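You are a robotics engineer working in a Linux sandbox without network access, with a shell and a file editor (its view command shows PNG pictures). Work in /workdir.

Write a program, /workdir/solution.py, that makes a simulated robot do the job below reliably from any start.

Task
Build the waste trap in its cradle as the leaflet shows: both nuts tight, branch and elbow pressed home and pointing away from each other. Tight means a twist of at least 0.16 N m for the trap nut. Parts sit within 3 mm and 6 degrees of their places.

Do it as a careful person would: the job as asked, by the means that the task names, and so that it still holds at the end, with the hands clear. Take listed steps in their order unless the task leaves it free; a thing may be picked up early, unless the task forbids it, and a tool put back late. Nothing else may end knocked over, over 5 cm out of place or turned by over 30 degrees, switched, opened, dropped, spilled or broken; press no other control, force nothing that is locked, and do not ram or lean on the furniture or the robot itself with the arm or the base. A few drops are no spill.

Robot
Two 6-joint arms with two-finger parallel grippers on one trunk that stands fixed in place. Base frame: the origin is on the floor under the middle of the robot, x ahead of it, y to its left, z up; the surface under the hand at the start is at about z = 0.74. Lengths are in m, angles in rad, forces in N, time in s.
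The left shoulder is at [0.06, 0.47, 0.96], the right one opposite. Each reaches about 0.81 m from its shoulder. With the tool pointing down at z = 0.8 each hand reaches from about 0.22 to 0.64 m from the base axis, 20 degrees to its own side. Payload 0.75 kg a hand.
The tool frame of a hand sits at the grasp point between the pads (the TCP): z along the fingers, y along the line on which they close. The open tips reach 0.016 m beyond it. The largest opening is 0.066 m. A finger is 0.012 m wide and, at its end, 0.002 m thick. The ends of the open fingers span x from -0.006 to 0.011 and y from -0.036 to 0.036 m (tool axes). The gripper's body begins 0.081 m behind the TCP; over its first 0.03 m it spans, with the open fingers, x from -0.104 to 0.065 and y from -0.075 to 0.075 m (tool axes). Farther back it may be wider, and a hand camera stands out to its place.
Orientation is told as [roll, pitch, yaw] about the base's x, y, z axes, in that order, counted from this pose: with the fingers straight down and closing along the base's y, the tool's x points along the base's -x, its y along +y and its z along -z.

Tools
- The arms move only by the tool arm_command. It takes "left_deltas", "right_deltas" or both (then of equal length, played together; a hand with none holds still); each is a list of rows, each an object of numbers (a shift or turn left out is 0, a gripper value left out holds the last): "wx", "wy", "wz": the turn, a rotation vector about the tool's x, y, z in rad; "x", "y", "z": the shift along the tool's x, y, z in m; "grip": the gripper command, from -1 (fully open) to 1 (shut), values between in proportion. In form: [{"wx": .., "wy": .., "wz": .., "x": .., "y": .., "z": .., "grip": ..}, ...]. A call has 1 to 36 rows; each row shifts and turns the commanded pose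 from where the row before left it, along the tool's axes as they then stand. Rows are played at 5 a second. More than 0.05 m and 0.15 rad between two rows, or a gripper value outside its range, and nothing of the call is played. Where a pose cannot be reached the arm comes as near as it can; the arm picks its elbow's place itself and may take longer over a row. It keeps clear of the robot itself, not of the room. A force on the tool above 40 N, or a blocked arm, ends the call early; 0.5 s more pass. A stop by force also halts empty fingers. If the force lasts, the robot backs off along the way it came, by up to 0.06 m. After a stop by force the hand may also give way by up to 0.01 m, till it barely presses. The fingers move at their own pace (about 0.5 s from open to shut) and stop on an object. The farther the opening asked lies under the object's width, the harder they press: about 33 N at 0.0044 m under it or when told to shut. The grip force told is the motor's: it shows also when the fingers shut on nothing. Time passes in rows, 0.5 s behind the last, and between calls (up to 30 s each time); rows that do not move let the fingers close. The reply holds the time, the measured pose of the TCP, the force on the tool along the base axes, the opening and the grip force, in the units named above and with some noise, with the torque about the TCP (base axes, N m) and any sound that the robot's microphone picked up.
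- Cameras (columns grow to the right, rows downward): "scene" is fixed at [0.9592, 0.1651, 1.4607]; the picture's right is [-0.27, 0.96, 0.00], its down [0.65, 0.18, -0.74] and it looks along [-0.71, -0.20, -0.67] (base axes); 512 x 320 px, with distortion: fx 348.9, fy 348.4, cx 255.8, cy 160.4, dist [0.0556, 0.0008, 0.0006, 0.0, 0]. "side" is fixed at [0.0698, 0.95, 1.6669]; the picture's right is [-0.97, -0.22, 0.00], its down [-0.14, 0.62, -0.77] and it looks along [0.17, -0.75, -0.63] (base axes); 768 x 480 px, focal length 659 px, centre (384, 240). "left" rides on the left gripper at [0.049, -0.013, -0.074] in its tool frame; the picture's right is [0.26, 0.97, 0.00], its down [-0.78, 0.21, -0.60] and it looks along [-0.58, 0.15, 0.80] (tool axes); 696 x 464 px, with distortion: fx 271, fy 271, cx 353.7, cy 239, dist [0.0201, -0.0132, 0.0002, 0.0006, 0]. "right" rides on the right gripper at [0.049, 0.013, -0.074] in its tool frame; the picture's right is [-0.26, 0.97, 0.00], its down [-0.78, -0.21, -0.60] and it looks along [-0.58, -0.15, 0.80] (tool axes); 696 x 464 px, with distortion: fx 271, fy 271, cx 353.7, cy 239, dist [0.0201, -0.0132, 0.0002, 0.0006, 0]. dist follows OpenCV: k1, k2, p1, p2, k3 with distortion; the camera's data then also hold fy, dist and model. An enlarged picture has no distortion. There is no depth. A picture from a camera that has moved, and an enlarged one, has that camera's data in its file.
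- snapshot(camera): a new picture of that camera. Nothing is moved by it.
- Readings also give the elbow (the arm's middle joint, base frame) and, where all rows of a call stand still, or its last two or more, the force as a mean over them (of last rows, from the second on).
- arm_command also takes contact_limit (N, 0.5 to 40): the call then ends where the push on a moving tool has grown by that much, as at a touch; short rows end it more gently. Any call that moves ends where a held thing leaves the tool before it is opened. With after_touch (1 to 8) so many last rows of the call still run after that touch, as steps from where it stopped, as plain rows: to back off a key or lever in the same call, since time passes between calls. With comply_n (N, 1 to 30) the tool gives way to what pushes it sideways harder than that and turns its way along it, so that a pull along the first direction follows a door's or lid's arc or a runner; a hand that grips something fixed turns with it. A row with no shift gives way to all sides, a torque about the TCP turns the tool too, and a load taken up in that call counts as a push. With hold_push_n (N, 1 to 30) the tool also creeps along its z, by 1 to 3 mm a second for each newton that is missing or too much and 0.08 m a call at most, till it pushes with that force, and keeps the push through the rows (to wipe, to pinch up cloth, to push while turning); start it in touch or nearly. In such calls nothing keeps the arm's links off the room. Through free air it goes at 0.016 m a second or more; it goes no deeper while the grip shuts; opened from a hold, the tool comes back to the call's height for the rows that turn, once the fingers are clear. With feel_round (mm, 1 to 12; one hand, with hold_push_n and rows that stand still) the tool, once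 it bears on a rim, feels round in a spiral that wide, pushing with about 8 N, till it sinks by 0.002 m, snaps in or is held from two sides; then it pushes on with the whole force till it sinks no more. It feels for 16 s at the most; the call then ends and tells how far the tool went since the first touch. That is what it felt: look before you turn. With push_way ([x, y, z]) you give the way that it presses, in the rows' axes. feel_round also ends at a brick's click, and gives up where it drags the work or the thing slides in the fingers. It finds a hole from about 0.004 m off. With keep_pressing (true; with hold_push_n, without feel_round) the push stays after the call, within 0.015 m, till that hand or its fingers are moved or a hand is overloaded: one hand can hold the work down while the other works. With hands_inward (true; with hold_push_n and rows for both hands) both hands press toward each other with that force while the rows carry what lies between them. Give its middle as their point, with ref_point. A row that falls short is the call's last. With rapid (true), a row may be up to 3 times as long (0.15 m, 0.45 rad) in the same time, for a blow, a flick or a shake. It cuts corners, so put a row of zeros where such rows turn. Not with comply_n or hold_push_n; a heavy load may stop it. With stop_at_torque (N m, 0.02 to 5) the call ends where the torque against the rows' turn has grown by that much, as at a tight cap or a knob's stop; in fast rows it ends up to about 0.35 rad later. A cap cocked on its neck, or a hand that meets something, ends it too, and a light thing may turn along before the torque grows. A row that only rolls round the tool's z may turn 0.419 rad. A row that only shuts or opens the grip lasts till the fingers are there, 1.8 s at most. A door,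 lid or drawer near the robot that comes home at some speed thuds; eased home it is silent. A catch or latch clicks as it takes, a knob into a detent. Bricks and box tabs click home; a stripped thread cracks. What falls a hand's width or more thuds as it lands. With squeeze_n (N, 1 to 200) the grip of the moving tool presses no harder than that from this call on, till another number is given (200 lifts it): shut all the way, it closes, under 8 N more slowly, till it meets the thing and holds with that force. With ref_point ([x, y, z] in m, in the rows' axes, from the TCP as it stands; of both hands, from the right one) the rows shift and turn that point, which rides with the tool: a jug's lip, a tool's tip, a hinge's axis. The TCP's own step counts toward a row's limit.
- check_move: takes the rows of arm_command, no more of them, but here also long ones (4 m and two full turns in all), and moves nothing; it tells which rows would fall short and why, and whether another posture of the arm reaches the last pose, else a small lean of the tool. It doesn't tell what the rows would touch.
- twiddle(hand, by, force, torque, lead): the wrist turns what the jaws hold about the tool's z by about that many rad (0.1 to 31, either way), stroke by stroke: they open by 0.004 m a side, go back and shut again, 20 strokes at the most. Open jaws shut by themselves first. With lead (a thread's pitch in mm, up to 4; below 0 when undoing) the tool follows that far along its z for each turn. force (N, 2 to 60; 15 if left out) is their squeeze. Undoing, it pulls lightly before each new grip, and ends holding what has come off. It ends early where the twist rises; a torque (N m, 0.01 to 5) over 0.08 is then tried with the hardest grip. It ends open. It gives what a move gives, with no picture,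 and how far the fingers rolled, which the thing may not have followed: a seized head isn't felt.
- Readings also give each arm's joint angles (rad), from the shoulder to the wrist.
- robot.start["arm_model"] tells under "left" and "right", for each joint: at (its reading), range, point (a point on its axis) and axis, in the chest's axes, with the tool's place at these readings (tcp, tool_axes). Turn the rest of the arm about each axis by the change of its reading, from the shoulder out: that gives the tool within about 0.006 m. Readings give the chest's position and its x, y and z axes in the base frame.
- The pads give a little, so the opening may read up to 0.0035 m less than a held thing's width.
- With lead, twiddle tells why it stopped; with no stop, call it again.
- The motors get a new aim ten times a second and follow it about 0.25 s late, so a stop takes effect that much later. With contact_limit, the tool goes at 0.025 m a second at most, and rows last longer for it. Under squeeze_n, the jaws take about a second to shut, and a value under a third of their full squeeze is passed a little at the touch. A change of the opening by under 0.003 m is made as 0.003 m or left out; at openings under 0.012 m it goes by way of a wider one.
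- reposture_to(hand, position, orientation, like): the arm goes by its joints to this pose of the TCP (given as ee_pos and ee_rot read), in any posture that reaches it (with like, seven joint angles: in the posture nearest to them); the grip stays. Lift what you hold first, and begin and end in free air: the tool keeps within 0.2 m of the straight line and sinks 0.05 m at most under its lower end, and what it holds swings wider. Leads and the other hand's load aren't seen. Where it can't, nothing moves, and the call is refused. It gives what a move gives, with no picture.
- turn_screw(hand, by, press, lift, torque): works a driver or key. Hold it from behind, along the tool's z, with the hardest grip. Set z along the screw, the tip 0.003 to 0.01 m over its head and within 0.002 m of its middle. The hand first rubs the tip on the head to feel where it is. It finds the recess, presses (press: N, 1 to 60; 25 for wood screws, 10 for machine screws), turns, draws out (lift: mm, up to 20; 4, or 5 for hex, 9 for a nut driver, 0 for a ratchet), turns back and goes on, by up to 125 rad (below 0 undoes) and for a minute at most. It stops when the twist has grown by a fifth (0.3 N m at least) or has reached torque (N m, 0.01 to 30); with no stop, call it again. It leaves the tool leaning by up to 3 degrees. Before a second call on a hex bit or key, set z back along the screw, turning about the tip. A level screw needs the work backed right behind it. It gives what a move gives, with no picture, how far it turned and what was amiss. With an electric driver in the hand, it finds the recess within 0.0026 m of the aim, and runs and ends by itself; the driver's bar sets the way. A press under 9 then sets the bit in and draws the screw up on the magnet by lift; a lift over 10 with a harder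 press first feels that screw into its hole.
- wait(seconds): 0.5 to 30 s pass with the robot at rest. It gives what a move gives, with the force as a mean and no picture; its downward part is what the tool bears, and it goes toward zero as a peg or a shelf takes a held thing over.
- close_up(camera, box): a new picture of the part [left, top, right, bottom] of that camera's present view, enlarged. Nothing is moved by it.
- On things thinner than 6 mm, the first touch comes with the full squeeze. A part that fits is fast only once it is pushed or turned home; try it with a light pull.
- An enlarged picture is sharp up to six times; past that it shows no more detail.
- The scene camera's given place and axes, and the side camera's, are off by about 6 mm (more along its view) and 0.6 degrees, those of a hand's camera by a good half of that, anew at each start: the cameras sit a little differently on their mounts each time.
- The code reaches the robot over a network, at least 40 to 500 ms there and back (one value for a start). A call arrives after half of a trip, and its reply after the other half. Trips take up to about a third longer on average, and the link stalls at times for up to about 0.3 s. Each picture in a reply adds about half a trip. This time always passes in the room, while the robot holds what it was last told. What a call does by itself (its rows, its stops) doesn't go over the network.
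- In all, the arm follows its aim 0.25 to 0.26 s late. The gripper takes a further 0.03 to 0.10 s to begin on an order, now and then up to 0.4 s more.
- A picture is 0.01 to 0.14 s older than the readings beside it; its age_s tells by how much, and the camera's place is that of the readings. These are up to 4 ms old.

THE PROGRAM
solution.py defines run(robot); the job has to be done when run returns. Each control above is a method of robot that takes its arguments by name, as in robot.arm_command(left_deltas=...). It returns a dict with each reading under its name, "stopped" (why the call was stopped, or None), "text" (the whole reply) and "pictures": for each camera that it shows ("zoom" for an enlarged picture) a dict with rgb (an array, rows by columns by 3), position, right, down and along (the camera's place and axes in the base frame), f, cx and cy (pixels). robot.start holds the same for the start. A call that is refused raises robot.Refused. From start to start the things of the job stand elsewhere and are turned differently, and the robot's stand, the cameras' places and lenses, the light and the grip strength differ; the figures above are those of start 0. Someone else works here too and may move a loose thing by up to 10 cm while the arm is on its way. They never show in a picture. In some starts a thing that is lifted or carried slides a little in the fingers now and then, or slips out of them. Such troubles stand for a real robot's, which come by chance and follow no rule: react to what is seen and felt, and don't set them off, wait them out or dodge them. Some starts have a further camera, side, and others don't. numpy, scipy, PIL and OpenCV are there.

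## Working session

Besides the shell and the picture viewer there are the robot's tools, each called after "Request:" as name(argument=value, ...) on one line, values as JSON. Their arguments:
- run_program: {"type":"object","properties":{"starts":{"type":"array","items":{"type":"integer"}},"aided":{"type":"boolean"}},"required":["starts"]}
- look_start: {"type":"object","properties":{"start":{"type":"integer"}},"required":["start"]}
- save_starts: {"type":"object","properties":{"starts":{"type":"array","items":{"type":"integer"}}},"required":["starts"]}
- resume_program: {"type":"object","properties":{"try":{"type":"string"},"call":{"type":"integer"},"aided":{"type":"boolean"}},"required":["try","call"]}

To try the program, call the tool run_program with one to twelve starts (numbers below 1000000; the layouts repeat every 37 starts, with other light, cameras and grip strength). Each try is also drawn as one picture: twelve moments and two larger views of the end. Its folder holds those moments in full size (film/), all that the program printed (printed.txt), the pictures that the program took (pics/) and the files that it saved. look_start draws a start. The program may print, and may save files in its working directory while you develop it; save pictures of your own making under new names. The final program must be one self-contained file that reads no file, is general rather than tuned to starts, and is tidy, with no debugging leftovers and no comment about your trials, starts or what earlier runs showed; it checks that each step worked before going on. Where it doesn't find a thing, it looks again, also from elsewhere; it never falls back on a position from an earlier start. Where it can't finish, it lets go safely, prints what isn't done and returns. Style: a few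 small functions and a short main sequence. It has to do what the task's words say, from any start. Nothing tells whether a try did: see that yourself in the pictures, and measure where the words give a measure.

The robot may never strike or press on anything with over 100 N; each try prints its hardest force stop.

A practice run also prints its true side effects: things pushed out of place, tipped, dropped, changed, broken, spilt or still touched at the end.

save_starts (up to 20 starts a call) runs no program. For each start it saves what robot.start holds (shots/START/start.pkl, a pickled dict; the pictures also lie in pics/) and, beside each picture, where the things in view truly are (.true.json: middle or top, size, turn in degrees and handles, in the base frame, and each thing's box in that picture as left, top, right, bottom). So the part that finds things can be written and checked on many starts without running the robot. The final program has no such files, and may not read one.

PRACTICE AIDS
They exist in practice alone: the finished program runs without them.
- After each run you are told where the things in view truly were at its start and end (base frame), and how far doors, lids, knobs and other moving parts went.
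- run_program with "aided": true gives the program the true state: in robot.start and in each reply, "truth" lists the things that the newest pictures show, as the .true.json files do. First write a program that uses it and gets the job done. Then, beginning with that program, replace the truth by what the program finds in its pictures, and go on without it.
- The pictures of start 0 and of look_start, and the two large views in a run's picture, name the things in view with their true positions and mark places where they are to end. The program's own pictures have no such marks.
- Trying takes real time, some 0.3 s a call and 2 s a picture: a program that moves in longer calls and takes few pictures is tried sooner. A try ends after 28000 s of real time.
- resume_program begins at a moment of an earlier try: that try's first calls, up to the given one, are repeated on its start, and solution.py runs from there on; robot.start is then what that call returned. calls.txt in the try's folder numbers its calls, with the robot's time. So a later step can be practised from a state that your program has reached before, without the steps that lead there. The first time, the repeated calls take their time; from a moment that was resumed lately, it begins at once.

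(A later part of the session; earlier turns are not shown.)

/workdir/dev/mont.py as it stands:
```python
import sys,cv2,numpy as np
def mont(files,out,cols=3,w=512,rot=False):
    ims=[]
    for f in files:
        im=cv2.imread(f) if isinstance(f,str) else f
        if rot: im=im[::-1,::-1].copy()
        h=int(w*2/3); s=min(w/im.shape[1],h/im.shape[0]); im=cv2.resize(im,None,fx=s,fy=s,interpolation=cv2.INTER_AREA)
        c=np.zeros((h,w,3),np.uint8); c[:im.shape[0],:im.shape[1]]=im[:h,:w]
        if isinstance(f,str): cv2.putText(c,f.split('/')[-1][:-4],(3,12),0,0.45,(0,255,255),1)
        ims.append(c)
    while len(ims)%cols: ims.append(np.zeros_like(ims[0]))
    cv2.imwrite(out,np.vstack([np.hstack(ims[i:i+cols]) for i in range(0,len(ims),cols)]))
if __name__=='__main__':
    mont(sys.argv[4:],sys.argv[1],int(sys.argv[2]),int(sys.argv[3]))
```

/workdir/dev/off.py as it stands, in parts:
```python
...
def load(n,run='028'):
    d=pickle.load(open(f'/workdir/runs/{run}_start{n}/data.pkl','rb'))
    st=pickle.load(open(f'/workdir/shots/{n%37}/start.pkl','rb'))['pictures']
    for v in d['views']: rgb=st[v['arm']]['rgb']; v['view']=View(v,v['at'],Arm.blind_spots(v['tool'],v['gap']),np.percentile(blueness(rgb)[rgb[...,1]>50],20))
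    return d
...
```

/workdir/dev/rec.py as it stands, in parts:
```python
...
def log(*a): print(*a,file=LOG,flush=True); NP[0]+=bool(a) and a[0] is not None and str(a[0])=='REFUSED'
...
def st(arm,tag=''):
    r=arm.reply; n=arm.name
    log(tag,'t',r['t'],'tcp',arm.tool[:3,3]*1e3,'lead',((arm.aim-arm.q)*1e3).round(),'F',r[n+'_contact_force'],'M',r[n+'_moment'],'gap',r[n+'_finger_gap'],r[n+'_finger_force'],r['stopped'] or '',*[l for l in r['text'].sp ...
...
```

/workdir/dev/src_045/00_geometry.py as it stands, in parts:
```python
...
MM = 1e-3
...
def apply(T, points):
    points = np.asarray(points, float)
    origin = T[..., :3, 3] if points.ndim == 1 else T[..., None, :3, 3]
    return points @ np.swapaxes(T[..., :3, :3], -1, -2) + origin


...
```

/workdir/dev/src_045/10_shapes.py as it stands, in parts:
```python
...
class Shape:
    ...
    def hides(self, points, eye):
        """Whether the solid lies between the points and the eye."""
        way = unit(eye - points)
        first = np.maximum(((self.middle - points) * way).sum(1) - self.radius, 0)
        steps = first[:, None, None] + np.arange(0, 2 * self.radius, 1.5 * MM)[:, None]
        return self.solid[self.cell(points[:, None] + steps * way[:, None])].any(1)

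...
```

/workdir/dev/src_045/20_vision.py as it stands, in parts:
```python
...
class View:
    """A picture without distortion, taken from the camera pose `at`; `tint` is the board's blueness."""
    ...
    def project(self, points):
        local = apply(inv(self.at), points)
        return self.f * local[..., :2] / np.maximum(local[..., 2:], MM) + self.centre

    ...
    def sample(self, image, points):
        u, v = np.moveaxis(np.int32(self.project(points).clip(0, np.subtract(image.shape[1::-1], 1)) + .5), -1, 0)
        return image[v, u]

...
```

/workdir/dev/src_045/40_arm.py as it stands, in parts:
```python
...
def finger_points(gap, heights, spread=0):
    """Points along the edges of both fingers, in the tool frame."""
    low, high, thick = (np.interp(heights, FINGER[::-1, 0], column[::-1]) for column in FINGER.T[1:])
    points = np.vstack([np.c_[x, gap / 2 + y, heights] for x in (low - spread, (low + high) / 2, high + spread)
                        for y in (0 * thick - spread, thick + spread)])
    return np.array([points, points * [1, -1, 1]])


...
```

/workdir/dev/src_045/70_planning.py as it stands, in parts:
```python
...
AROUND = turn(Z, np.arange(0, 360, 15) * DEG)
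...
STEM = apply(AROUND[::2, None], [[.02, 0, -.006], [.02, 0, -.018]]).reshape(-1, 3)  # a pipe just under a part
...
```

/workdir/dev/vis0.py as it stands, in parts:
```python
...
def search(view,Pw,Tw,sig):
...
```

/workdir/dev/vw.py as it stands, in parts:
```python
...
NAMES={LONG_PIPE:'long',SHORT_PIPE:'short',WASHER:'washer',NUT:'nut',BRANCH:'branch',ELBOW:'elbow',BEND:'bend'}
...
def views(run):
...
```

```bash
cd /workdir; cat > dev/lowstat.py <<'EOF'
import sys,re,glob
# per placement: part, plan, number of lower iterations, outcome
want=sys.argv[1]
for r in sys.argv[2:]:
    L=open(r+'/log.txt').read().split('\n'); plan=None; cur=None; out=[]
    for l in L:
        if l.startswith('plan'): plan=l
        if l.startswith('shut'): held=plan
        if l.startswith('lower'):
            v=[float(x) for x in re.search(r'\[([^]]*)\]',l).group(1).split()]; tip=float(l.split()[-1])
            if cur is None: cur=[held,[],None]; out.append(cur)
            cur[1].append((*v,tip))
        elif cur and (l.startswith('down') or l.startswith('TROUBLE')):
            cur[2]=l[:45] if l.startswith('TROUBLE') else 'ok'; last=cur; cur=None
        elif l.startswith('SEAT') and out and len(out[-1])==3: out[-1].append(re.search(r'short (\S+)',l).group(1)+'@'+l.split()[2])
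    for o in out:
        if re.search(want,o[0].split()[1]):
            w=re.sub(r'\s+',' ',o[0][5:]).replace('cost ','c').replace('pitch ','p').replace('lean ','l')
            print(r[-11:].replace('_start','/'),w if want!='washer' else w[:24],'n=%d'%len(o[1]),o[2],o[3:],' '.join('%.1f/%.1f'%(x[2],x[3]) for x in o[1][-9:] if x[2]<1) if want=='washer' else '')
EOF
python3 dev/lowstat.py 'elbow' runs/04[45]_start*; python3 dev/lowstat.py 'washer' runs/04[45]_start*
```

```text
044/39 elbow right c4.4 p90 l16 [ 0. 0. 12.] 1 n=9 ok ['1.6@0.74'] 
044/40 elbow right c2.2 p82 l21 [ 0. 0. 12.] 1 n=5 ok ['0.8@0.83'] 
044/42 elbow right c4.3 p97 l47 [ 0. 0. 12.] 1 n=40 TROUBLE elbow it does not find its seat ['12.6@0.89'] 
044/43 elbow right c2.7 p97 l5 [ 0. 0. 12.] 1 n=4 ok ['-0.1@0.75'] 
044/45 elbow right c3.4 p90 l48 [ 0. 0. 12.] 1 n=5 ok ['-0.4@0.75'] 
044/46 elbow right c2.1 p75 l54 [35. 0. 46.] 1 n=5 ok ['-1.9@0.75'] 
044/48 elbow left c2.4 p90 l43 [ 0. 0. 12.] 1 n=4 ok ['0.5@0.81'] 
044/49 elbow right c3.7 p97 l40 [ 0. 0. 12.] 1 n=6 ok ['-0.5@0.84'] 
044/57 elbow right c5.3 p105 l35 [ 0. 0. 12.] 1 n=6 ok ['-1.0@0.57'] 
044/60 elbow right c3.1 p97 l31 [ 0. 0. 12.] 1 n=4 ok ['2.6@0.80'] 
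044/60 elbow right c2.6 p97 l32 [ 0. 0. 12.] 1 n=6 ok ['2.8@0.81'] 
044/67 elbow right c2.0 p90 l43 [ 0. 0. 12.] 1 n=5 ok ['-0.2@0.81'] 
45/100 elbow right c1.6 p37 l12 [35. 0. 46.] 1 n=7 ok ['0.8@0.77'] 
045/87 elbow right c2.3 p97 l37 [ 0. 0. 12.] 1 n=7 ok ['-0.1@0.78'] 
045/88 elbow right c4.0 p157 l24 [35. 0. 46.] 1 n=5 ok ['1.6@0.74'] 
045/91 elbow right c3.9 p-90 l44 [ 0. 0. 12.] 1 n=7 ok ['-0.0@0.78'] 
045/93 elbow right c4.7 p-105 l32 [35. 0. 46.] 1 n=4 ok ['2.4@0.83'] 
045/95 elbow right c3.0 p90 l16 [ 0. 0. 12.] 1 n=6 ok ['2.7@0.68'] 
045/96 elbow right c4.7 p-82 l55 [35. 0. 46.] -1 n=40 TROUBLE elbow it does not find its seat ['-2.7@0.32'] 
045/98 elbow right c3.8 p-90 l44 [ 0. 0. 12.] 1 n=18 ok ['2.2@0.83'] 
044/39 washer right c4.3 p7 l7  n=8 ok ['-1.1@0.93'] 0.6/0.0 -1.4/1.2 -3.9/1.1 -3.4/1.3
044/39 washer right c3.8 p7 l8  n=10 ok ['-2.0@0.90'] -0.3/0.2 -1.3/0.2 -0.5/0.4 -2.4/0.2
044/40 washer right c5.0 p37 l3 n=6 ok ['-0.9@0.90'] -2.1/0.2 -1.9/0.2 -2.2/0.2
044/40 washer right c4.5 p22 l2 n=10 ok ['-1.4@0.92'] -4.6/3.5 -2.4/0.2
044/42 washer left c4.0 p7 l7 [ n=4 ok ['-1.5@0.90'] -1.9/0.1 -3.3/0.4
044/42 washer left c4.4 p15 l15 n=5 ok ['-0.6@0.90'] -2.1/0.4 -6.2/0.5
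044/43 washer left c4.4 p30 l30 n=5 ok ['-2.6@0.88'] -2.9/0.2
044/43 washer right c4.2 p7 l8  n=11 ok ['34.4@0.92'] 0.3/0.5 -2.6/2.8 0.1/1.9 0.3/0.2 -0.2/0.3 -0.6/0.3 -1.4/0.7 -2.1/1.4
044/45 washer left c4.3 p7 l8 [ n=6 ok ['17.9@0.93'] -2.0/0.3 -2.1/0.6 -3.5/0.3
044/45 washer right c4.5 p22 l2 n=5 ok ['-1.5@0.88'] -2.2/0.1 -3.3/0.6
044/46 washer left c3.6 p15 l2  n=6 ok ['-2.0@0.92'] 0.1/0.1 -3.3/0.1
044/46 washer left c4.4 p15 l15 n=14 ok ['-0.8@0.89'] -0.9/0.2 -0.2/0.3 0.8/0.0 -1.7/0.8 -2.1/1.1 -3.0/1.0
044/47 washer left c4.2 p15 l15 n=4 ok ['-1.3@0.88'] -1.1/0.4 -0.2/0.6 -4.3/1.0
044/47 washer right c7.5 p-22 l n=40 TROUBLE washer it does not find its seat ['-1.0@0.00'] -1.6/0.2 -1.1/3.8 0.3/1.7
044/47 washer right c6.2 p30 l3 n=8 ok ['-2.2@0.91'] -1.6/0.8 -2.6/3.3 0.2/3.7 -2.3/0.2 -3.6/1.1
044/48 washer left c4.1 p7 l7 [ n=4 ok ['-1.1@0.89'] -1.3/0.3 -2.6/0.0
044/48 washer left c4.3 p7 l7 [ n=7 ok ['-1.7@0.90'] 0.1/0.3 -2.1/0.2 -5.3/0.1
044/49 washer left c4.1 p7 l8 [ n=4 ok ['65.6@0.85'] -2.2/0.2 -4.2/0.3
044/49 washer left c4.4 p15 l15 n=11 ok ['-2.4@0.89'] 0.1/0.2 -2.4/2.0 -1.4/2.2 -0.5/0.3 -1.5/0.2 -1.3/0.3 -5.2/0.7
044/57 washer left c4.2 p7 l7 [ n=4 ok ['-1.8@0.90'] -0.2/0.3 -2.7/0.6
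044/57 washer right c4.5 p15 l1 n=4 ok ['-1.2@0.90'] -0.6/0.0 -3.2/1.0
044/60 washer right c4.5 p30 l3 n=4 ok ['64.8@0.79'] -2.5/0.3
044/60 washer right c4.1 p15 l1 n=5 ok ['-1.6@0.90'] -1.6/0.1 -3.7/0.5
044/67 washer left c4.2 p7 l8 [ n=12 ok ['-1.7@0.90'] -0.4/0.2 -1.7/3.4 -1.7/4.3 -1.5/0.4 -1.4/0.2 -2.4/2.2 -2.6/0.6 -4.2/0.3
044/67 washer right c4.3 p15 l1 n=9 ok ['34.2@0.88'] -1.0/0.2 0.9/0.0 -1.2/0.2 -1.2/0.3 -1.8/0.4 -2.0/1.5
45/100 washer left c4.0 p7 l8 [ n=6 ok ['-2.6@0.91'] -0.3/0.1 -2.0/0.2 -3.9/0.3
45/100 washer right c4.2 p15 l1 n=4 ok ['-1.6@0.90'] -0.0/0.4 0.7/0.0 -3.8/0.2
045/87 washer left c4.2 p15 l15 n=13 ok ['33.8@0.96'] -2.4/3.0 0.2/2.7 0.6/0.0 -0.3/0.2 -1.9/0.7 -2.8/0.6
045/87 washer right c4.4 p15 l1 n=5 ok ['-0.9@0.91'] 0.2/0.1 -0.5/0.1 -2.4/0.2
045/88 washer left c4.4 p15 l15 n=6 ok ['-3.3@0.91'] -0.5/0.1 -0.6/0.1 -1.0/0.3 -3.6/0.7
045/88 washer right c4.1 p15 l1 n=4 ok ['-1.8@0.82'] -0.6/0.1 -3.9/0.4
045/91 washer left c4.3 p15 l15 n=18 ok ['-2.2@0.88'] -3.1/2.4 -0.0/0.7 0.4/0.2 0.4/0.2 -0.3/0.0 -3.1/0.4
045/91 washer right c4.4 p15 l1 n=5 ok ['30.9@0.86'] 0.5/0.0 -1.0/0.0 -3.1/1.2
045/92 washer left c4.3 p15 l15 n=5 TROUBLE washer it has slipped out of the fing ['-1.0@0.00'] -1.7/2.6 -1.1/2.3
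045/92 washer left c4.0 p7 l8 [ n=5 ok ['-0.7@0.91'] -1.8/0.4 -2.5/0.4
045/93 washer left c4.2 p7 l7 [ n=7 ok ['-1.4@0.90'] -3.7/1.6 0.7/0.0 -0.5/0.1 -3.4/0.8
045/93 washer right c3.6 p15 l1 n=17 ok ['33.6@0.89'] -1.1/0.8 -1.6/0.7 -2.7/2.5 -0.6/1.9 0.4/0.3 -4.0/0.8
045/95 washer left c4.2 p7 l8 [ n=5 ok ['-2.7@0.89'] -0.4/0.4 -1.9/0.4 -2.9/0.6
045/95 washer right c4.5 p15 l1 n=19 ok ['-2.8@0.91'] 0.8/0.2 0.3/0.2 -0.1/0.4 -2.1/0.4 -2.8/0.4
045/96 washer left c4.0 p15 l15 n=13 ok ['66.6@0.83'] -1.3/0.8 -2.9/3.5 -2.5/5.5 -3.2/0.3
045/96 washer right c4.3 p15 l1 n=7 ok ['-2.0@0.89'] -6.7/5.9 -1.1/0.1 -3.4/0.1
045/98 washer left c4.0 p7 l8 [ n=5 ok ['1.3@0.83'] -0.3/0.3 -0.7/0.1 -3.7/0.2
045/98 washer right c4.1 p7 l7  n=6 ok ['-1.7@0.86'] -0.4/0.1 -4.2/0.6
```

```bash
cd /workdir; python3 dev/lowstat.py 'nut|long|short|branch' runs/04[45]_start* | awk '{for(i=1;i<=NF;i++) if($i ~ /^n=/){n=substr($i,3)+0}; if(n>=9) print}'; R=runs/045_start100; m=$(grep -n "TROUBLE nut it does" $R/log.txt | cut -d: -f1); sed -n "$((m-165)),$((m+12))p" $R/log.txt | grep -E "^(lower|carry|plan|SEAT|TROU|put)" | tr -s ' ' | cut -c1-120
```

```text
044/39 short right c0.6 p-0 l0 [ 0. 0. 53.] 1 n=11 ok ['0.91@0.91'] 
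044/39 nut right c5.0 p75 l48 [ 0. 0. 15.] 1 n=9 ok ['10.4@0.84'] 
044/42 short left c4.1 p-52 l52 [ 0. 0. 53.] 1 n=9 ok ['0.90@0.90'] 
044/43 short right c0.6 p-0 l0 [ 0. 0. 53.] 1 n=13 ok ['0.92@0.92'] 
044/43 nut right c1.7 p37 l37 [ 0. 0. 15.] 1 n=22 ok ['9.6@0.78'] 
044/46 long left c0.5 p7 l7 [ 0. 0. 62.] 1 n=13 ok ['1.3@0.65'] 
044/46 nut right c1.4 p30 l30 [ 0. 0. 15.] 1 n=13 ok ['12.8@0.80'] 
044/48 short left c1.8 p-30 l30 [ 0. 0. 53.] 1 n=10 ok ['0.90@0.90'] 
044/49 nut left c1.2 p7 l8 [ 0. 0. 15.] 1 n=12 ok ['10.1@0.78'] 
044/60 nut right c1.5 p15 l15 [ 0. 0. 15.] 1 n=32 ok ['10.5@0.77'] 
45/100 nut right c1.1 p15 l15 [ 0. 0. 15.] 1 n=40 TROUBLE nut it does not find its seat ['-15.5@0.50'] 
45/100 nut right c1.1 p15 l15 [ 0. 0. 15.] 1 n=29 ok ['10.7@0.68'] 
045/91 nut right c1.3 p15 l15 [ 0. 0. 15.] 1 n=26 ok ['9.3@0.77'] 
045/92 short left c0.6 p-0 l0 [ 0. 0. 53.] 1 n=21 ok ['0.88@0.88'] 
045/96 long left c1.1 p15 l15 [ 0. 0. 84.] 1 n=10 ok ['-0.1@0.80'] 
045/96 short right c1.3 p-7 l7 [ 0. 0. 53.] 1 n=19 ok ['0.89@0.89'] 
carry 0 0.11315830192625276 1 lean 15 yaw -45
lower [ 0.59 -2.19 19.13] [ 4. -11. 10. -1. -14. 2.] tip 0.0
lower [-1.15 -2.24 3.32] [ 3. -11. -8. -3. 1. 1.] tip 0.0
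lower [-0.48 -0.08 3.88] [ 4. -25. -0. -5. -6. 2.] tip 0.0
lower [-0.14 0.11 -0.6 ] [ 2. -23. 4. -1. -12. 6.] tip 1.3
lower [-0.16 -0.02 -1.83] [ 1. -16. -2. -0. -4. 5.] tip 4.9
lower [-0.45 0.03 -0.96] [ 2. -14. 8. -7. -17. 7.] tip 4.9
lower [-0.68 -0.03 -1.74] [ -1. -11. 7. 1. -18. 5.] tip 9.3
lower [ 0.41 -0.1 -0.88] [ 4. -11. -13. -7. 3. 9.] tip 10.4
lower [-0.38 -0.37 -0.26] [ 6. -11. -13. -8. 2. 9.] tip 10.3
lower [0.05 0.93 1.59] [ 3. -12. -13. -2. 1. 4.] tip 0.0
lower [ 0.9 1.93 -3.01] [ 0. -11. -5. -0. -0. 3.] tip 3.0
lower [ 1.55 2.18 -1.43] [-1. -9. 5. -4. -8. 9.] tip 3.0
lower [ 1.48 1.23 -1.7 ] [ 1. -7. 9. -5. -7. 5.] tip 3.0
lower [ 1.04 1.32 -1.63] [ 0. -2. 6. -2. -1. 9.] tip 4.0
lower [ 1.06 -0.71 -1.43] [ 3. -4. -13. -8. 3. 7.] tip 4.2
lower [ 3.08 -0.05 0.14] [ 4. -5. -15. -10. 3. 9.] tip 4.2
lower [ 1.05 -0.39 1.53] [ 4. -7. -16. -5. 2. 7.] tip 0.0
lower [-3.37 2.67 5.14] [ 4. -9. -9. -6. -3. 11.] tip 0.0
lower [-0.69 1.1 2.33] [-2. -9. -6. -3. -1. 1.] tip 0.0
lower [0.4 0.52 1.77] [-2. -9. -7. -2. 2. 2.] tip 0.0
lower [1.76 1.03 0.92] [-2. -7. 7. -3. -8. 11.] tip 0.5
lower [0.89 0.24 1.45] [ 2. -7. -9. -5. 5. 1.] tip 0.0
lower [1.57 0.83 1.23] [ 2. -5. 9. -3. -8. 10.] tip 0.4
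lower [0.86 0.53 1.27] [ 4. -9. -4. -6. -3. 12.] tip 0.0
lower [1.34 1.49 1.11] [ 2. -5. 3. 1. -4. 13.] tip 0.7
lower [-0.6 0.93 1.19] [ 1. -5. -10. 0. 1. -1.] tip 0.0
lower [-0.23 0.45 1.51] [ 1. -5. -11. -2. 6. -2.] tip 0.0
lower [1.59 1.68 1.03] [ 0. -5. 8. 2. -8. 6.] tip 0.7
lower [1.33 0.99 1.04] [ 3. -5. -12. -0. 13. -2.] tip 0.0
lower [-1.08 -1.02 1.26] [ 1. -5. -14. -2. 5. 3.] tip 0.0
lower [0.18 1.01 1.64] [ 0. -7. -16. -0. 3. -1.] tip 0.0
lower [1.12 1.74 0.85] [-0. -5. 8. 0. -7. 11.] tip 0.9
lower [-0.24 0.74 0.99] [ 1. -5. -9. -4. 3. 3.] tip 0.0
lower [0.39 0.77 0.94] [ -0. -5. 11. -6. -16. 10.] tip 0.1
lower [-0.08 1.29 0.03] [ -4. -4. 17. 1. -19. 14.] tip 2.4
lower [ 0.65 0.41 -0.27] [-0. 7. 5. 5. -6. 14.] tip 6.5
lower [ 1.4 0.29 -0.55] [ -2. 9. 10. 4. -14. 8.] tip 11.0
lower [-0.07 0.52 0.94] [1. 9. 3. 2. 6. 1.] tip 0.0
lower [-0.03 1.03 -0.17] [ -4. 9. 12. 7. -14. 4.] tip 2.1
lower [ 1.24 0.76 -0.26] [ -0. 12. 16. 2. -18. 13.] tip 4.9
TROUBLE nut it does not find its seat
carry 3 22.663234881578646 1 lean 50 yaw -90
put down t 727.0 tcp [261.96 48.5 776.9 ] lead [ -2. 2. -7. 17. 3. -12.] F [-6.8, -8.5, 8.9] M [-0.12, -0.2, -0.16] gap 
SEAT nut 0.50 [ 2.04 -5.63] short -15.5 [-1.02 0.05] yaw -6.1
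```

```bash
cd /workdir; R=runs/045_start100; m=$(grep -n "TROUBLE nut it does" $R/log.txt | cut -d: -f1); sed -n "$((m-165)),$((m))p" $R/log.txt | tr -s ' ' | awk '/^ load/{l=$0} /^ base/{b=$0} /^ #/{n=$2} /^lower/{print n,l,b,substr($0,1,28)}' | sed 's/gap 0.05[0-9]*//' | cut -c1-150 | head -24
```

```text
351  load 0.83  [ 0.07 0.01 -0.05] [0.65 0.68]  base 0.86 [-0.6 0.53 1.95] [ 0.02 -0.27] lower [ 0.59 -2.19 19.13] [ 
353  load 0.84  [ 0.18 0.07 -0.12] [0.72 0.41]  base 0.92 [-1.02 0.63 -0.08] [ 0.01 -0.17] lower [-1.15 -2.24 3.32] [ 3
355  load 0.83  [ 0.02 -0.01 -0.05] [ 0.07 -0.08]  base 0.87 [-0.16 0.79 0.17] [ 0.02 -0.15] lower [-0.48 -0.08 3.88] [ 4
357  load 0.84  [0.21 0.04 0.01] [0.61 0.37]  base 0.96 [-0.21 1.26 -0.6 ] [ 0.03 -0.07] lower [-0.14 0.11 -0.6 ] [ 2
359  load 0.86  [ 0.6 0.03 -0.19] [3.22 1.47]  base 0.97 [ 0.78 1.89 -0.48] [0.13 0.01] lower [-0.16 -0.02 -1.83] [ 
361  load 0.86  [ 0. 0.02 -0.09] [1.65 1.95]  base 0.93 [1.08 2.42 0.37] [0.19 0.09] lower [-0.45 0.03 -0.96] [ 2
363  load 0.82  [ 0.84 0.08 -0.57] [4.68 3.75]  base 0.88 [ 2.19 2.76 -0.28] [0.44 0.24] lower [-0.68 -0.03 -1.74] [ 
365  load 0.79  [ 0.21 -0.01 -0.18] [3.88 5.04]  base 0.71 [3.05 2.14 0.54] [0.56 0.26] lower [ 0.41 -0.1 -0.88] [ 4
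367  load 0.79  [-0.04 -0. 0.07] [2.98 5.09]  base 0.80 [4.59 2.56 2.72] [2.11 0.87] lower [-0.38 -0.37 -0.26] [ 
369  load 0.85  [-0.13 -0.02 0.13] [2.31 4.64]  base 0.47 [0.48 2.15 8.42] [2.31 0.74] lower [0.05 0.93 1.59] [ 3. 
371  load 0.81  [ 0.44 0.13 -0.34] [4.85 4.61]  base 0.51 [3.76 2.65 2.52] [2.06 0.87] lower [ 0.9 1.93 -3.01] [ 0.
373  load 0.83  [-0.01 -0.02 0.02] [2.75 4.8 ]  base 0.47 [2.26 3.37 2.86] [1.78 0.85] lower [ 1.55 2.18 -1.43] [-1
375  load 0.85  [ 0.02 -0.03 -0.03] [2.32 4.22]  base 0.46 [2.36 3.66 2.7 ] [1.86 0.94] lower [ 1.48 1.23 -1.7 ] [ 1
377  load 0.83  [ 0.12 0.03 -0.08] [2.44 3.95]  base 0.44 [1.97 3.5 2.02] [1.93 1.02] lower [ 1.04 1.32 -1.63] [ 0
379  load 0.81  [-0.01 0.06 0.06] [2.69 3.96]  base 0.49 [1.07 3.5 1.54] [1.95 1.02] lower [ 1.06 -0.71 -1.43] [ 
381  load 0.83  [ 0.02 -0.07 -0.07] [1.77 3.72]  base 0.56 [-1.49 3.35 2.3 ] [2.34 1.87] lower [ 3.08 -0.05 0.14] [ 4
383  load 0.85  [0.01 0.01 0.06] [1.48 3.74]  base 0.68 [-1.65 3.23 1.44] [2.92 2.26] lower [ 1.05 -0.39 1.53] [ 4
385  load 0.84  [-0.03 0.04 0.04] [1.24 2.97]  base 0.79 [ 1.92 1.96 -0.61] [2.57 1.56] lower [-3.37 2.67 5.14] [ 4.
387  load 0.85  [ 0.04 -0.07 -0.07] [0.8 2.13]  base 0.81 [ 2.38 1.86 -0.33] [2.55 1.51] lower [-0.69 1.1 2.33] [-2. 
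389  load 0.84  [-0.03 0.02 0.02] [0.59 1.72]  base 0.84 [2.45 1.98 0.05] [2.53 1.46] lower [0.4 0.52 1.77] [-2. -
391  load 0.83  [ 0.07 0. -0.04] [0.75 0.94]  base 0.86 [2.02 2.71 0.13] [2.49 1.48] lower [1.76 1.03 0.92] [-2. 
393  load 0.85  [ 0.07 -0.01 -0.09] [0.74 0.81]  base 0.84 [ 2.13 2.34 -0.06] [2.48 1.38] lower [0.89 0.24 1.45] [ 2. 
395  load 0.85  [ 0.05 -0.03 -0.04] [0.14 0.31]  base 0.84 [2.14 3.56 0.66] [2.44 1.37] lower [1.57 0.83 1.23] [ 2. 
397  load 0.85  [-0.03 0.02 0.04] [0.46 0.8 ]  base 0.81 [ 2.05 2.61 -0.08] [2.42 1.3 ] lower [0.86 0.53 1.27] [ 4. 
```

```bash
cd /workdir; R=runs/045_start100; python3 dev/mont.py /tmp/a.png 3 460 $R/v357_sight.jpg $R/v363_sight.jpg $R/v369_sight.jpg $R/v377_sight.jpg $R/v389_sight.jpg $R/v397_sight.jpg
```

```text
(no output)
```

View /tmp/a.png

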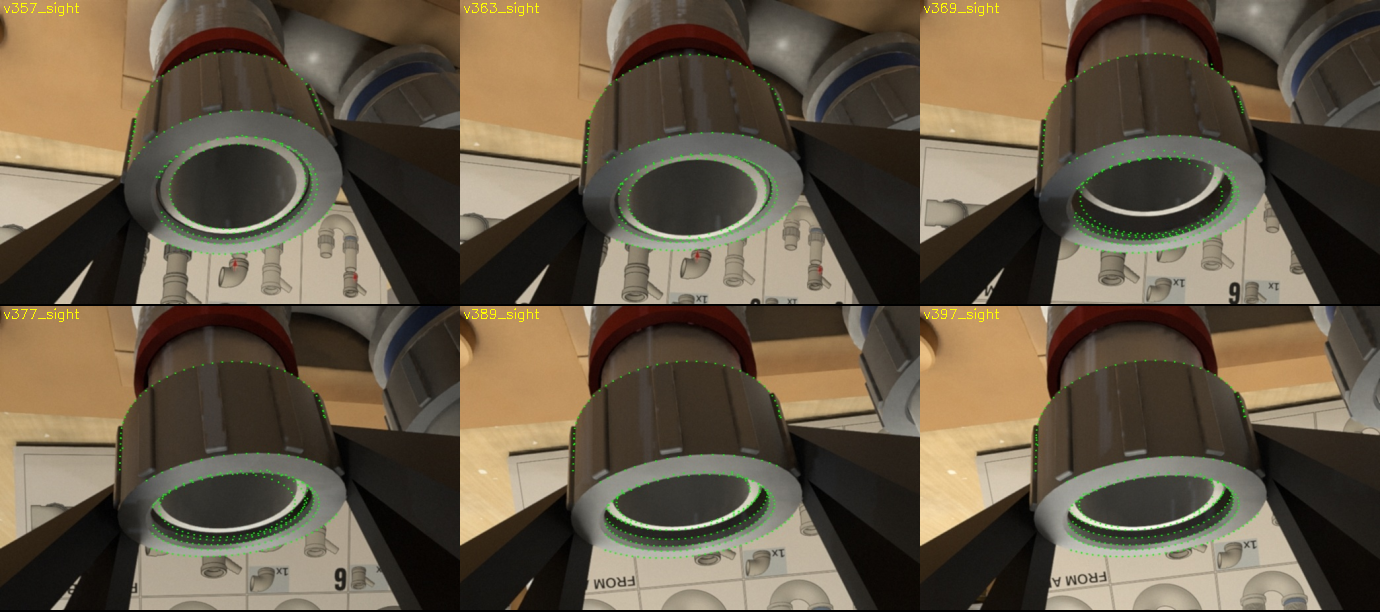

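```bash
cd /workdir; cat > dev/lowstat2.py <<'EOF'
import sys,re,glob
import numpy as np
want=sys.argv[1]
def vec(l,k=0): return np.array([float(x) for x in re.findall(r'\[([^]]*)\]',l)[k].split()])
for r in sys.argv[2:]:
    L=open(r+'/log.txt').read().split('\n'); cur=None; out=[]
    for l in L:
        if l.startswith('plan'): plan=l
        if l.startswith('shut'): held=plan
        if l.startswith('carry'): carry=l
        if l.startswith('  load'): ax=vec(l,1)
        if l.startswith('lower'):
            if cur is None: cur=[held,[],carry]; out.append(cur)
            cur[1].append((vec(l),float(l.split()[-1]),ax))
        elif cur and (l.startswith('down') or l.startswith('TROUBLE')): cur=None
    for o in out:
        if re.search(want,o[0].split()[1]):
            print(r[-7:].replace('start',''),o[0].split()[2][0],'p'+o[0].split()[6],'n%d'%len(o[1]),' '.join('(%.1f %.1f)%.1f%s'%(*v,'/%.0f'%t if t>1.5 else '') for v,t,a in o[1][:12] if v[2]<5 and norm(v[:2])<2.5)[:170]) if (norm:=np.linalg.norm) else 0
EOF
python3 dev/lowstat2.py 'nut' runs/04[45]_start*
```

```text
39 r p15 n4 (-0.2 -0.2)-4.7
39 r p75 n9 (1.0 1.0)-1.2 (0.8 -0.1)-3.0 (0.3 0.9)-1.7 (0.1 -0.7)-2.8 (-0.3 -0.2)0.2 (-0.0 1.5)-1.2 (-0.8 -0.4)-4.4
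40 r p45 n3 (-0.3 -0.8)2.5 (-1.5 0.2)-7.1
40 r p15 n5 (-0.1 0.8)-1.6 (-0.9 -1.1)-3.4 (-0.2 -0.6)-4.8
42 l p15 n4 (-0.3 -0.6)4.7 (-0.5 -0.1)-2.7 (-0.1 0.3)-7.9
42 l p37 n6 (1.7 -0.2)3.1 (-1.0 -0.8)2.1 (-1.1 -0.1)1.9 (0.3 -0.7)-0.8 (-0.4 0.6)-4.9
43 r p15 n6 (-2.0 -0.0)4.6 (-0.4 0.2)-0.4 (-0.1 -0.2)-2.8/6 (-0.1 -0.2)-2.9/7 (-0.2 -0.2)-4.6/7
43 r p37 n22 (-1.1 2.0)-1.4 (1.1 -1.0)1.0 (1.4 1.1)0.3
45 l p15 n3 (0.1 0.9)0.5 (1.1 1.6)-6.4
45 r p22 n4 (-0.8 -0.2)-0.8 (-0.1 0.0)-3.8
46 l p15 n8 (1.2 0.1)3.7 (0.8 1.4)1.5 (-0.2 1.2)1.9 (-0.2 1.0)2.1 (0.2 -0.6)-1.9 (-0.2 -0.1)-5.6
46 r p30 n13 (-0.9 -0.9)3.4 (-0.7 -0.4)3.7 (-0.3 0.5)0.1/2 (-0.2 0.3)-0.2/3 (-0.3 0.2)-0.4/4 (-0.4 0.2)-0.8/6 (0.6 0.7)-0.6/6 (0.4 0.7)-0.4/7 (0.5 1.0)-0.8/8 (0.6 1.5)-2.4/11
47 l p15 n3 (-0.9 -0.1)-7.6
47 r p30 n6 (1.2 0.0)2.2 (0.2 -1.1)0.9 (-0.4 -0.8)0.6 (-0.5 -0.2)-2.7 (-0.4 0.2)-4.1
48 l p22 n3 (0.5 0.5)4.6 (-0.1 0.7)-5.8
48 r p22 n8 (-0.6 0.1)-0.0 (-0.5 -0.0)-0.0 (-0.6 -0.1)0.0 (-0.7 -0.2)0.2 (1.3 0.6)-1.4/3 (0.1 -1.0)-7.1/4
49 l p15 n4 (-0.1 -0.4)-3.4 (-0.5 -0.6)-6.2
49 l p7 n12 (-1.1 1.4)1.9 (-0.9 1.3)1.7 (0.1 0.3)3.4 (1.6 -1.7)2.4 (-1.3 0.3)3.7 (0.4 0.3)2.3 (0.2 0.0)-3.0 (-0.2 0.6)-4.8
57 l p22 n4 (-0.2 0.9)-7.8
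57 r p-0 n4 (-0.3 -0.6)-7.2
60 l p52 n7 (0.1 2.0)3.5 (0.1 -0.1)2.9 (-1.6 1.4)-2.7 (-1.5 0.7)-3.8
60 r p15 n32 (-0.2 0.5)3.1 (0.5 1.1)0.9 (0.5 0.9)-0.5/4 (0.4 0.8)-0.7/5 (0.9 1.1)-2.2/5 (-0.1 -0.1)3.1 (-0.0 0.5)1.6 (0.2 0.7)1.2
67 l p15 n4 (-0.2 -0.0)3.9 (0.3 -0.1)-5.2
67 r p15 n6 (-1.2 0.4)4.9 (0.4 0.8)2.4 (-0.5 -0.0)-1.9 (-0.3 -0.5)-6.7
tart100 l p22 n4 (-0.4 -0.8)4.3 (-0.4 0.9)-7.6
tart100 r p15 n40 (-0.5 -0.1)3.9 (-0.1 0.1)-0.6 (-0.2 -0.0)-1.8/5 (-0.5 0.0)-1.0/5 (-0.7 -0.0)-1.7/9 (0.4 -0.1)-0.9/10 (-0.4 -0.4)-0.3/10 (0.1 0.9)1.6 (0.9 1.9)-3.0/3
tart100 r p15 n29 (0.9 -1.5)3.8 (0.8 -1.3)2.3 (0.0 -0.6)2.4 (0.2 0.5)0.1 (-0.0 0.5)-0.3/2 (-0.3 0.4)-0.7/4 (-0.4 0.4)-1.2/7 (1.4 0.7)1.5 (1.1 0.3)1.9 (0.2 1.3)2.2 (-0.3 0.4)2.2
87 l p15 n5 (-1.5 0.1)3.2 (-0.4 0.9)-1.4 (-0.8 -0.1)-2.4 (-0.5 -0.5)-6.4
87 r p7 n2 (0.6 0.1)-5.2
88 l p15 n4 (-0.9 -0.3)4.5 (0.0 -0.1)-1.9 (0.3 -0.1)-4.8
88 r p15 n5 (-0.8 -0.5)-0.9 (-0.8 0.3)-1.2 (-0.5 0.2)-8.5
91 l p37 n5 (0.9 -0.4)-2.0 (1.0 0.0)-3.1 (-0.2 0.8)-5.6
91 r p15 n26 (0.3 0.5)-0.7/4 (0.4 0.6)-0.6/4 (0.3 0.8)-1.3/7 (0.1 0.8)-1.2/8 (-0.2 0.7)-1.0/9 (-0.4 0.5)-0.6/9 (-0.1 0.4)-0.3/9
93 r p22 n3 (-0.9 -1.1)-1.8 (-0.2 -0.2)-7.0
93 l p22 n5 (-1.8 -0.4)2.1 (-0.6 0.6)-1.1 (2.1 -0.2)-2.6 (-1.9 -0.2)-5.0
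95 l p15 n5 (-0.0 -0.0)0.1 (-0.4 -0.7)-3.3 (-0.7 -1.1)-4.3
95 r p7 n3 (-0.4 0.3)-7.5
96 l p15 n3 (-1.1 0.9)-7.8
96 r p-0 n3 (0.0 -0.3)4.3 (-0.1 0.3)-4.3
98 l p15 n4 (-0.1 0.1)-6.4
98 r p-0 n5 (-1.5 -1.5)3.1 (0.1 0.8)0.8 (-0.2 0.2)-2.5 (-0.8 -0.1)-6.3
```

```bash
cd /workdir; cat runs/045_start101/pics/007_zoom.json | head -c 600; echo; cat > dev/t_fing.py <<'EOF'
import sys; sys.path.insert(0,'/workdir/dev')
from vw import *
def fit(arm,views,rank):
    bright = np.sort([cv2.GaussianBlur(view.rgb.max(2), (0, 0), 1) for view in views], axis=0)[rank]
    dark = bright < .42 * np.percentile(bright, 75)
    depth = ndimage.distance_transform_edt(~dark) - ndimage.distance_transform_edt(dark)
    depth = ndimage.gaussian_filter(depth - .5 * np.sign(depth), 1)
    lines = finger_points(.066, np.linspace(.0154, -.006, 8)).reshape(2, 6, 8, 3)
    edges = np.vstack([*lines[:, 0], *lines[:, 5], *lines[:, [2, 2, 2], 0]])
    view = views[0]
    def misfit(offset):
        pixels = view.project(apply(view.at @ inv(arm['mount']), edges - offset * MM))
        return np.r_[ndimage.map_coordinates(depth, pixels.T[::-1], order=1, mode="nearest"), offset / 4]
    fits = [least_squares(misfit, guess, loss="soft_l1") for guess in 4 * np.r_[np.eye(3), -np.eye(3)]]
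    best = min(fits, key=lambda fit: fit.cost)
    return '%s %4.0f'%(best.x,best.cost)
for run in sys.argv[1:]:
    d='/workdir/runs/'+run; st=sorted(glob.glob(d+'/state*.pkl'))
    if not st: continue
    arms=pickle.load(open(st[0],'rb'))['arms']; V=views(run); by={'left':[],'right':[]}
    for n,r in V.recs.items():
        if r['tag']=='wide':
            by['left' if np.dot(r['at'][:2,2]*0+r['at'][:2,3]-[.06,.47],r['at'][:2,3]-[.06,.47])<np.dot(r['at'][:2,3]-[.06,-.47],r['at'][:2,3]-[.06,-.47]) else 'right'].append(n)
    for a in arms:
        vs=[V(n)[0] for n in by[a['name']][:6]]
        if len(vs)>=4: print(run,a['name'],len(vs),fit(a,vs,-1),'|',fit(a,vs,-2),'|',fit(a,vs,-3))
EOF
python3 dev/t_fing.py $(ls runs | grep -E '^04[45]')
```

```text
{"position": [0.3812, 0.1369, 1.0716], "right": [0.4853, 0.8743, 0.001], "down": [0.7032, -0.391, 0.5939], "along": [0.5196, -0.2875, -0.8045], "f": 474.2, "cx": 358.2, "cy": 172.7, "age_s": 0.028}
044_start39 left 6 [-0.03  0.03  0.34]    8 | [-0.02  0.03  0.33]    8 | [-0.02  0.03  0.34]    8
044_start39 right 6 [0.14 0.06 0.02]    6 | [ 0.15  0.05 -0.11]    8 | [ 0.16  0.06 -0.15]    8
044_start40 left 6 [0.01 0.01 0.11]   15 | [0.03 0.   0.12]   15 | [0.02 0.01 0.12]   15
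044_start40 right 6 [ 0.02 -0.01  0.07]    7 | [ 0.02 -0.01  0.06]    8 | [ 0.02 -0.01  0.05]    8
044_start42 left 6 [ 0.02 -0.03  0.15]   16 | [ 0.04 -0.02  0.12]   16 | [ 0.04 -0.02  0.11]   16
044_start42 right 6 [ 0.06  0.11 -0.12]   21 | [0.   0.09 0.13]   21 | [-0.12  0.04  0.54]   19
044_start43 left 6 [-0.11 -0.01  0.53]    8 | [-0.14  0.05  0.67]    7 | [-0.18  0.06  0.78]    8
044_start43 right 6 [-0.15 -0.07  0.51]    8 | [-0.09  0.01  0.27]    9 | [-0.1  -0.04  0.1 ]    8
044_start45 left 6 [0.03 0.01 0.19]    6 | [ 0.02 -0.    0.26]    6 | [ 0.03 -0.01  0.25]    6
044_start45 right 6 [0.02 0.03 0.08]   10 | [0.03 0.03 0.13]   10 | [0.03 0.03 0.08]   10
044_start46 left 6 [-0.02 -0.03  0.37]   14 | [-0.02 -0.01  0.38]   15 | [-0.04 -0.01  0.49]   15
044_start47 left 6 [-0.26 -0.03  1.17]    5 | [-0.27 -0.04  1.22]    5 | [-0.26 -0.04  1.21]    5
044_start47 right 6 [-0.03  0.    0.37]    5 | [-0.07 -0.    0.45]    6 | [-0.08  0.02  0.53]    5
044_start48 left 6 [ 0.04 -0.01  0.16]    7 | [ 0.02 -0.01  0.26]    9 | [0.03 0.02 0.24]    9
044_start48 right 5 [-0.02  0.01  0.13]    9 | [-0.01  0.02 -0.15]   12 | [ 0.06  0.04 -0.18]   10
044_start49 left 6 [-0.11  0.04  0.71]   21 | [-0.07  0.04  0.64]   21 | [-0.09  0.03  0.65]   22
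044_start49 right 4 [-10.09   4.1   35.09]  286 | [-0.01  0.09  0.25]    5 | [-0.08  0.04  0.17]    8
044_start57 left 6 [-0.06  0.    0.62]   14 | [-0.1   0.02  0.77]   14 | [-0.1   0.03  0.7 ]   15
044_start57 right 6 [ 0.07  0.01 -0.08]    7 | [0.03 0.   0.08]    7 | [ 0.07 -0.01 -0.06]    8
044_start60 left 6 [-0.06  0.03  0.45]   14 | [-0.07  0.06  0.41]   14 | [-0.05  0.02  0.37]   14
044_start60 right 6 [ 0.01 -0.    0.14]    8 | [ 0.01 -0.01  0.15]    8 | [ 0.01 -0.01  0.17]    8
044_start67 left 6 [ 0.02 -0.04  0.33]    6 | [-0.01 -0.03  0.4 ]    6 | [-0.02 -0.03  0.3 ]    7
044_start67 right 6 [-0.03 -0.07  0.21]    9 | [-0.03 -0.07  0.27]    9 | [ 0.05 -0.   -0.05]   11
045_start100 left 6 [-0.14  0.07  0.62]   12 | [-0.11  0.04  0.57]   11 | [-0.11  0.04  0.5 ]   10
045_start100 right 6 [-0.02  0.07  0.39]   16 | [0.02 0.1  0.11]   16 | [0.05 0.1  0.01]   17
045_start101 left 6 [-1.08  1.04  2.99]   20 | [-1.09  1.05  3.02]   18 | [-1.11  1.05  3.06]   17
045_start87 left 6 [0.05 0.04 0.16]   10 | [0.07 0.04 0.16]    8 | [0.07 0.05 0.05]    9
045_start87 right 6 [0.03 0.04 0.1 ]    5 | [0.03 0.03 0.13]    5 | [0.06 0.03 0.09]    6
045_start88 left 4 [-0.07  0.04  0.81]   12 | [-0.12  0.03  1.03]   13 | [-0.01  0.05  0.78]   12
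045_start88 right 6 [-0.13  0.01  0.61]   12 | [-0.13  0.02  0.57]   11 | [-0.15  0.02  0.58]   12
045_start91 left 6 [-0.04  0.02  0.26]   11 | [-0.05  0.01  0.44]   11 | [-0.02  0.02  0.35]   11
045_start91 right 6 [ 0.08  0.03 -0.09]   10 | [ 0.02 -0.01 -0.17]    9 | [ 0.04 -0.   -0.27]    8
045_start92 left 6 [-0.06 -0.02  0.34]    9 | [-0.07 -0.01  0.35]    8 | [-0.07 -0.02  0.36]    9
045_start92 right 6 [-0.09  0.07  0.42]   15 | [-0.1   0.06  0.49]   14 | [-0.14  0.03  0.53]   15
045_start93 left 4 [ 0.12 -0.06  0.17]    6 | [ 0.14 -0.06  0.1 ]    6 | [ 0.21 -0.03 -0.11]    6
045_start93 right 6 [ 0.07  0.1  -0.21]   10 | [ 0.09  0.09 -0.22]   12 | [ 0.08  0.08 -0.25]   13
045_start95 left 6 [-0.07  0.    0.62]   12 | [-0.08  0.01  0.62]   12 | [-0.05 -0.01  0.6 ]   13
045_start95 right 6 [-0.05 -0.01  0.24]   10 | [-0.04  0.01  0.19]   10 | [ 0.04  0.08 -0.05]   11
045_start96 left 6 [-0.05 -0.01  0.52]    7 | [ 0.02 -0.09  0.27]    9 | [ 0.05 -0.09  0.14]   10
045_start96 right 6 [-0.03 -0.02  0.33]    6 | [0.04 0.   0.03]    8 | [ 0.05  0.01 -0.07]    8
045_start98 left 6 [-0.06  0.01  0.52]   16 | [-0.04 -0.    0.46]   16 | [ 0.02 -0.    0.35]   16
045_start98 right 6 [-0.04  0.04 -0.01]    5 | [-0.04  0.02  0.05]    4 | [-0.04  0.03  0.08]    5
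045_start99 left 6 [-0.08  0.09  0.72]   12 | [-0.04  0.09  0.7 ]   12 | [-0.02  0.11  0.73]   13
045_start99 right 6 [-0.07 -0.01  0.26]    6 | [-0.08  0.    0.36]    5 | [-0.1  -0.01  0.39]    5
```

```bash
cd /workdir; cat > /tmp/t.py <<'EOF'
import sys; sys.path.insert(0,'/workdir/dev')
from vw import *
E=[]
for st in sorted(glob.glob('/workdir/runs/04[145]_start*/')):
    f=sorted(glob.glob(st+'state*.pkl'))
    if not f: continue
    for a in pickle.load(open(f[0],'rb'))['arms']:
        lines = finger_points(.066, np.linspace(.0154, -.006, 8)).reshape(2, 6, 8, 3)
        edges = np.vstack([*lines[:, 0], *lines[:, 5], *lines[:, [2, 2, 2], 0]])
        p=View(a['lens'],a['mount']).project(edges); E.append([*p.min(0),*p.max(0)])
E=np.array(E); print(E.mean(0),E.std(0),E.min(0),E.max(0))
EOF
python3 /tmp/t.py
```

```text
[209.02 159.17 497.88 266.91] [11.37  7.33 12.69  6.18] [178.58 137.32 470.87 253.82] [232.31 176.61 522.37 280.93]
```

```bash
cd /workdir; cat > dev/t_blind2.py <<'EOF'
import sys; sys.path.insert(0,'/workdir/dev')
from vw import *
LIP=apply(AROUND[:,None],[[.0255,0,.001]]).reshape(-1,3)
ims=[]
for run in sys.argv[1:]:
    V=views(run); prev=None
    for n,r in V.recs.items():
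        if r['tag']=='sight' and len(r['things'])==2 and r['things'][0][0] in('elbow','branch'):
            if prev is None or n>prev+6:
                k=[m for m in (n+2,n+4) if m in V.recs and V.recs[m]['tag']=='sight']; m=k[-1] if k else n
                v,(load,base),_=V(m); eye=apply(inv(load.at),v.eye)
                f=lambda P:np.mean((v.sample(v.free,apply(load.at,P))>0)&~load.shape.hides(P,eye))
                s=f(STEM),f(LIP)
                if s[0]<.4 or s[1]<.35: print(run,m,NAMES[load.shape],'stem %.2f lip %.2f'%s,eye*1e3)
            prev=n
EOF
python3 dev/t_blind2.py $(ls runs | grep -E '^04[45]' | grep -v 90); grep -h -A1 "^put down" runs/04[145]*/log.txt | grep -v -E "^put|^--" | tr '\n' ' '
```

```text
044_start39 623 elbow stem 0.96 lip 0.25 [-12.5  -83.75 -37.78]
044_start40 841 elbow stem 1.00 lip 0.25 [-14.05 -88.89 -23.95]
044_start42 700 elbow stem 0.96 lip 0.25 [ 64.05 -34.02 -46.15]
044_start43 633 branch stem 1.00 lip 0.25 [ 10.23 -98.22  -0.97]
044_start43 744 elbow stem 0.96 lip 0.33 [ 35.16  72.84 -43.79]
044_start45 604 elbow stem 1.00 lip 0.21 [ 76.84   8.54 -32.55]
044_start48 512 branch stem 1.00 lip 0.21 [-16.22 -86.08  -7.62]
044_start48 580 elbow stem 1.00 lip 0.21 [ 74.64  26.58 -28.89]
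044_start49 628 elbow stem 0.96 lip 0.33 [ 81.19 -15.34 -49.34]
044_start60 955 branch stem 0.42 lip 0.25 [-35.19 -13.49 136.81]
044_start60 1060 elbow stem 0.96 lip 0.29 [ 29.93  65.85 -41.12]
044_start60 1127 elbow stem 0.96 lip 0.29 [ 29.34  65.94 -40.43]
044_start67 608 elbow stem 1.00 lip 0.33 [ 84.73   7.51 -35.87]
045_start87 644 elbow stem 1.00 lip 0.25 [ 72.47  28.53 -47.04]
045_start88 479 branch stem 1.00 lip 0.25 [-65.59 -45.18 -22.48]
045_start91 664 elbow stem 0.38 lip 0.25 [79.71 35.48 62.05]
045_start95 589 elbow stem 1.00 lip 0.25 [ 11.56  71.83 -29.69]
045_start96 678 elbow stem 0.12 lip 0.04 [108.28 -24.32  96.7 ]
045_start98 588 elbow stem 0.33 lip 0.25 [72.99 31.41 60.64]
-0.6869550655580481 3.1435547726684776 3.5248986910556557 0.7403688764632266 2.635196169153864 0.5841200538962976 1.5024370443940116 2.236189705474012 -0.6368409369642558 1.254981893822671 2.209125334354467 0.9878981444950696 2.3461196397533968 2.891845952960437 1.990950858711149 6.782265920076691 1.4212595991398569 0.8989570238331357 -0.9224132121947726 23.20619541870905 
```

```bash
cd /workdir; cat > dev/t_leaf.py <<'EOF'
import sys; sys.path.insert(0,'/workdir/dev')
from vw import *
V=views('045_start96'); P=np.array([.556,-.086,.765]); ims=[]
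for n,r in V.recs.items():
    if r['tag']=='wide' and 770<n<930:
        v,things,_=V(n); u=v.project(P)
        if (u>20).all() and u[0]<676 and u[1]<444 and v.sample(v.free,P):
            im=v.rgb[...,::-1].copy(); im2=im.copy(); im2[v.pale]=(im2[v.pale]*.5+[0,127,0]).astype(np.uint8); cv2.putText(im,str(n),(5,30),0,1,(0,255,255),2); ims+=[im,im2]; print(n,v.eye)
mont(ims[:12],'/tmp/a.png',4,345)
EOF
python3 dev/t_leaf.py
```

```text
772 [ 0.3  -0.2   1.07]
778 [ 0.42 -0.18  1.06]
782 [0.42 0.16 1.05]
787 [0.31 0.1  1.07]
818 [ 0.17 -0.38  1.07]
824 [ 0.25 -0.22  1.01]
827 [ 0.47 -0.21  1.01]
831 [0.47 0.15 0.99]
836 [0.27 0.05 1.  ]
858 [ 0.45 -0.4   1.01]
867 [ 0.31 -0.14  1.01]
879 [0.47 0.15 0.99]
926 [ 0.3  -0.2   1.07]
```

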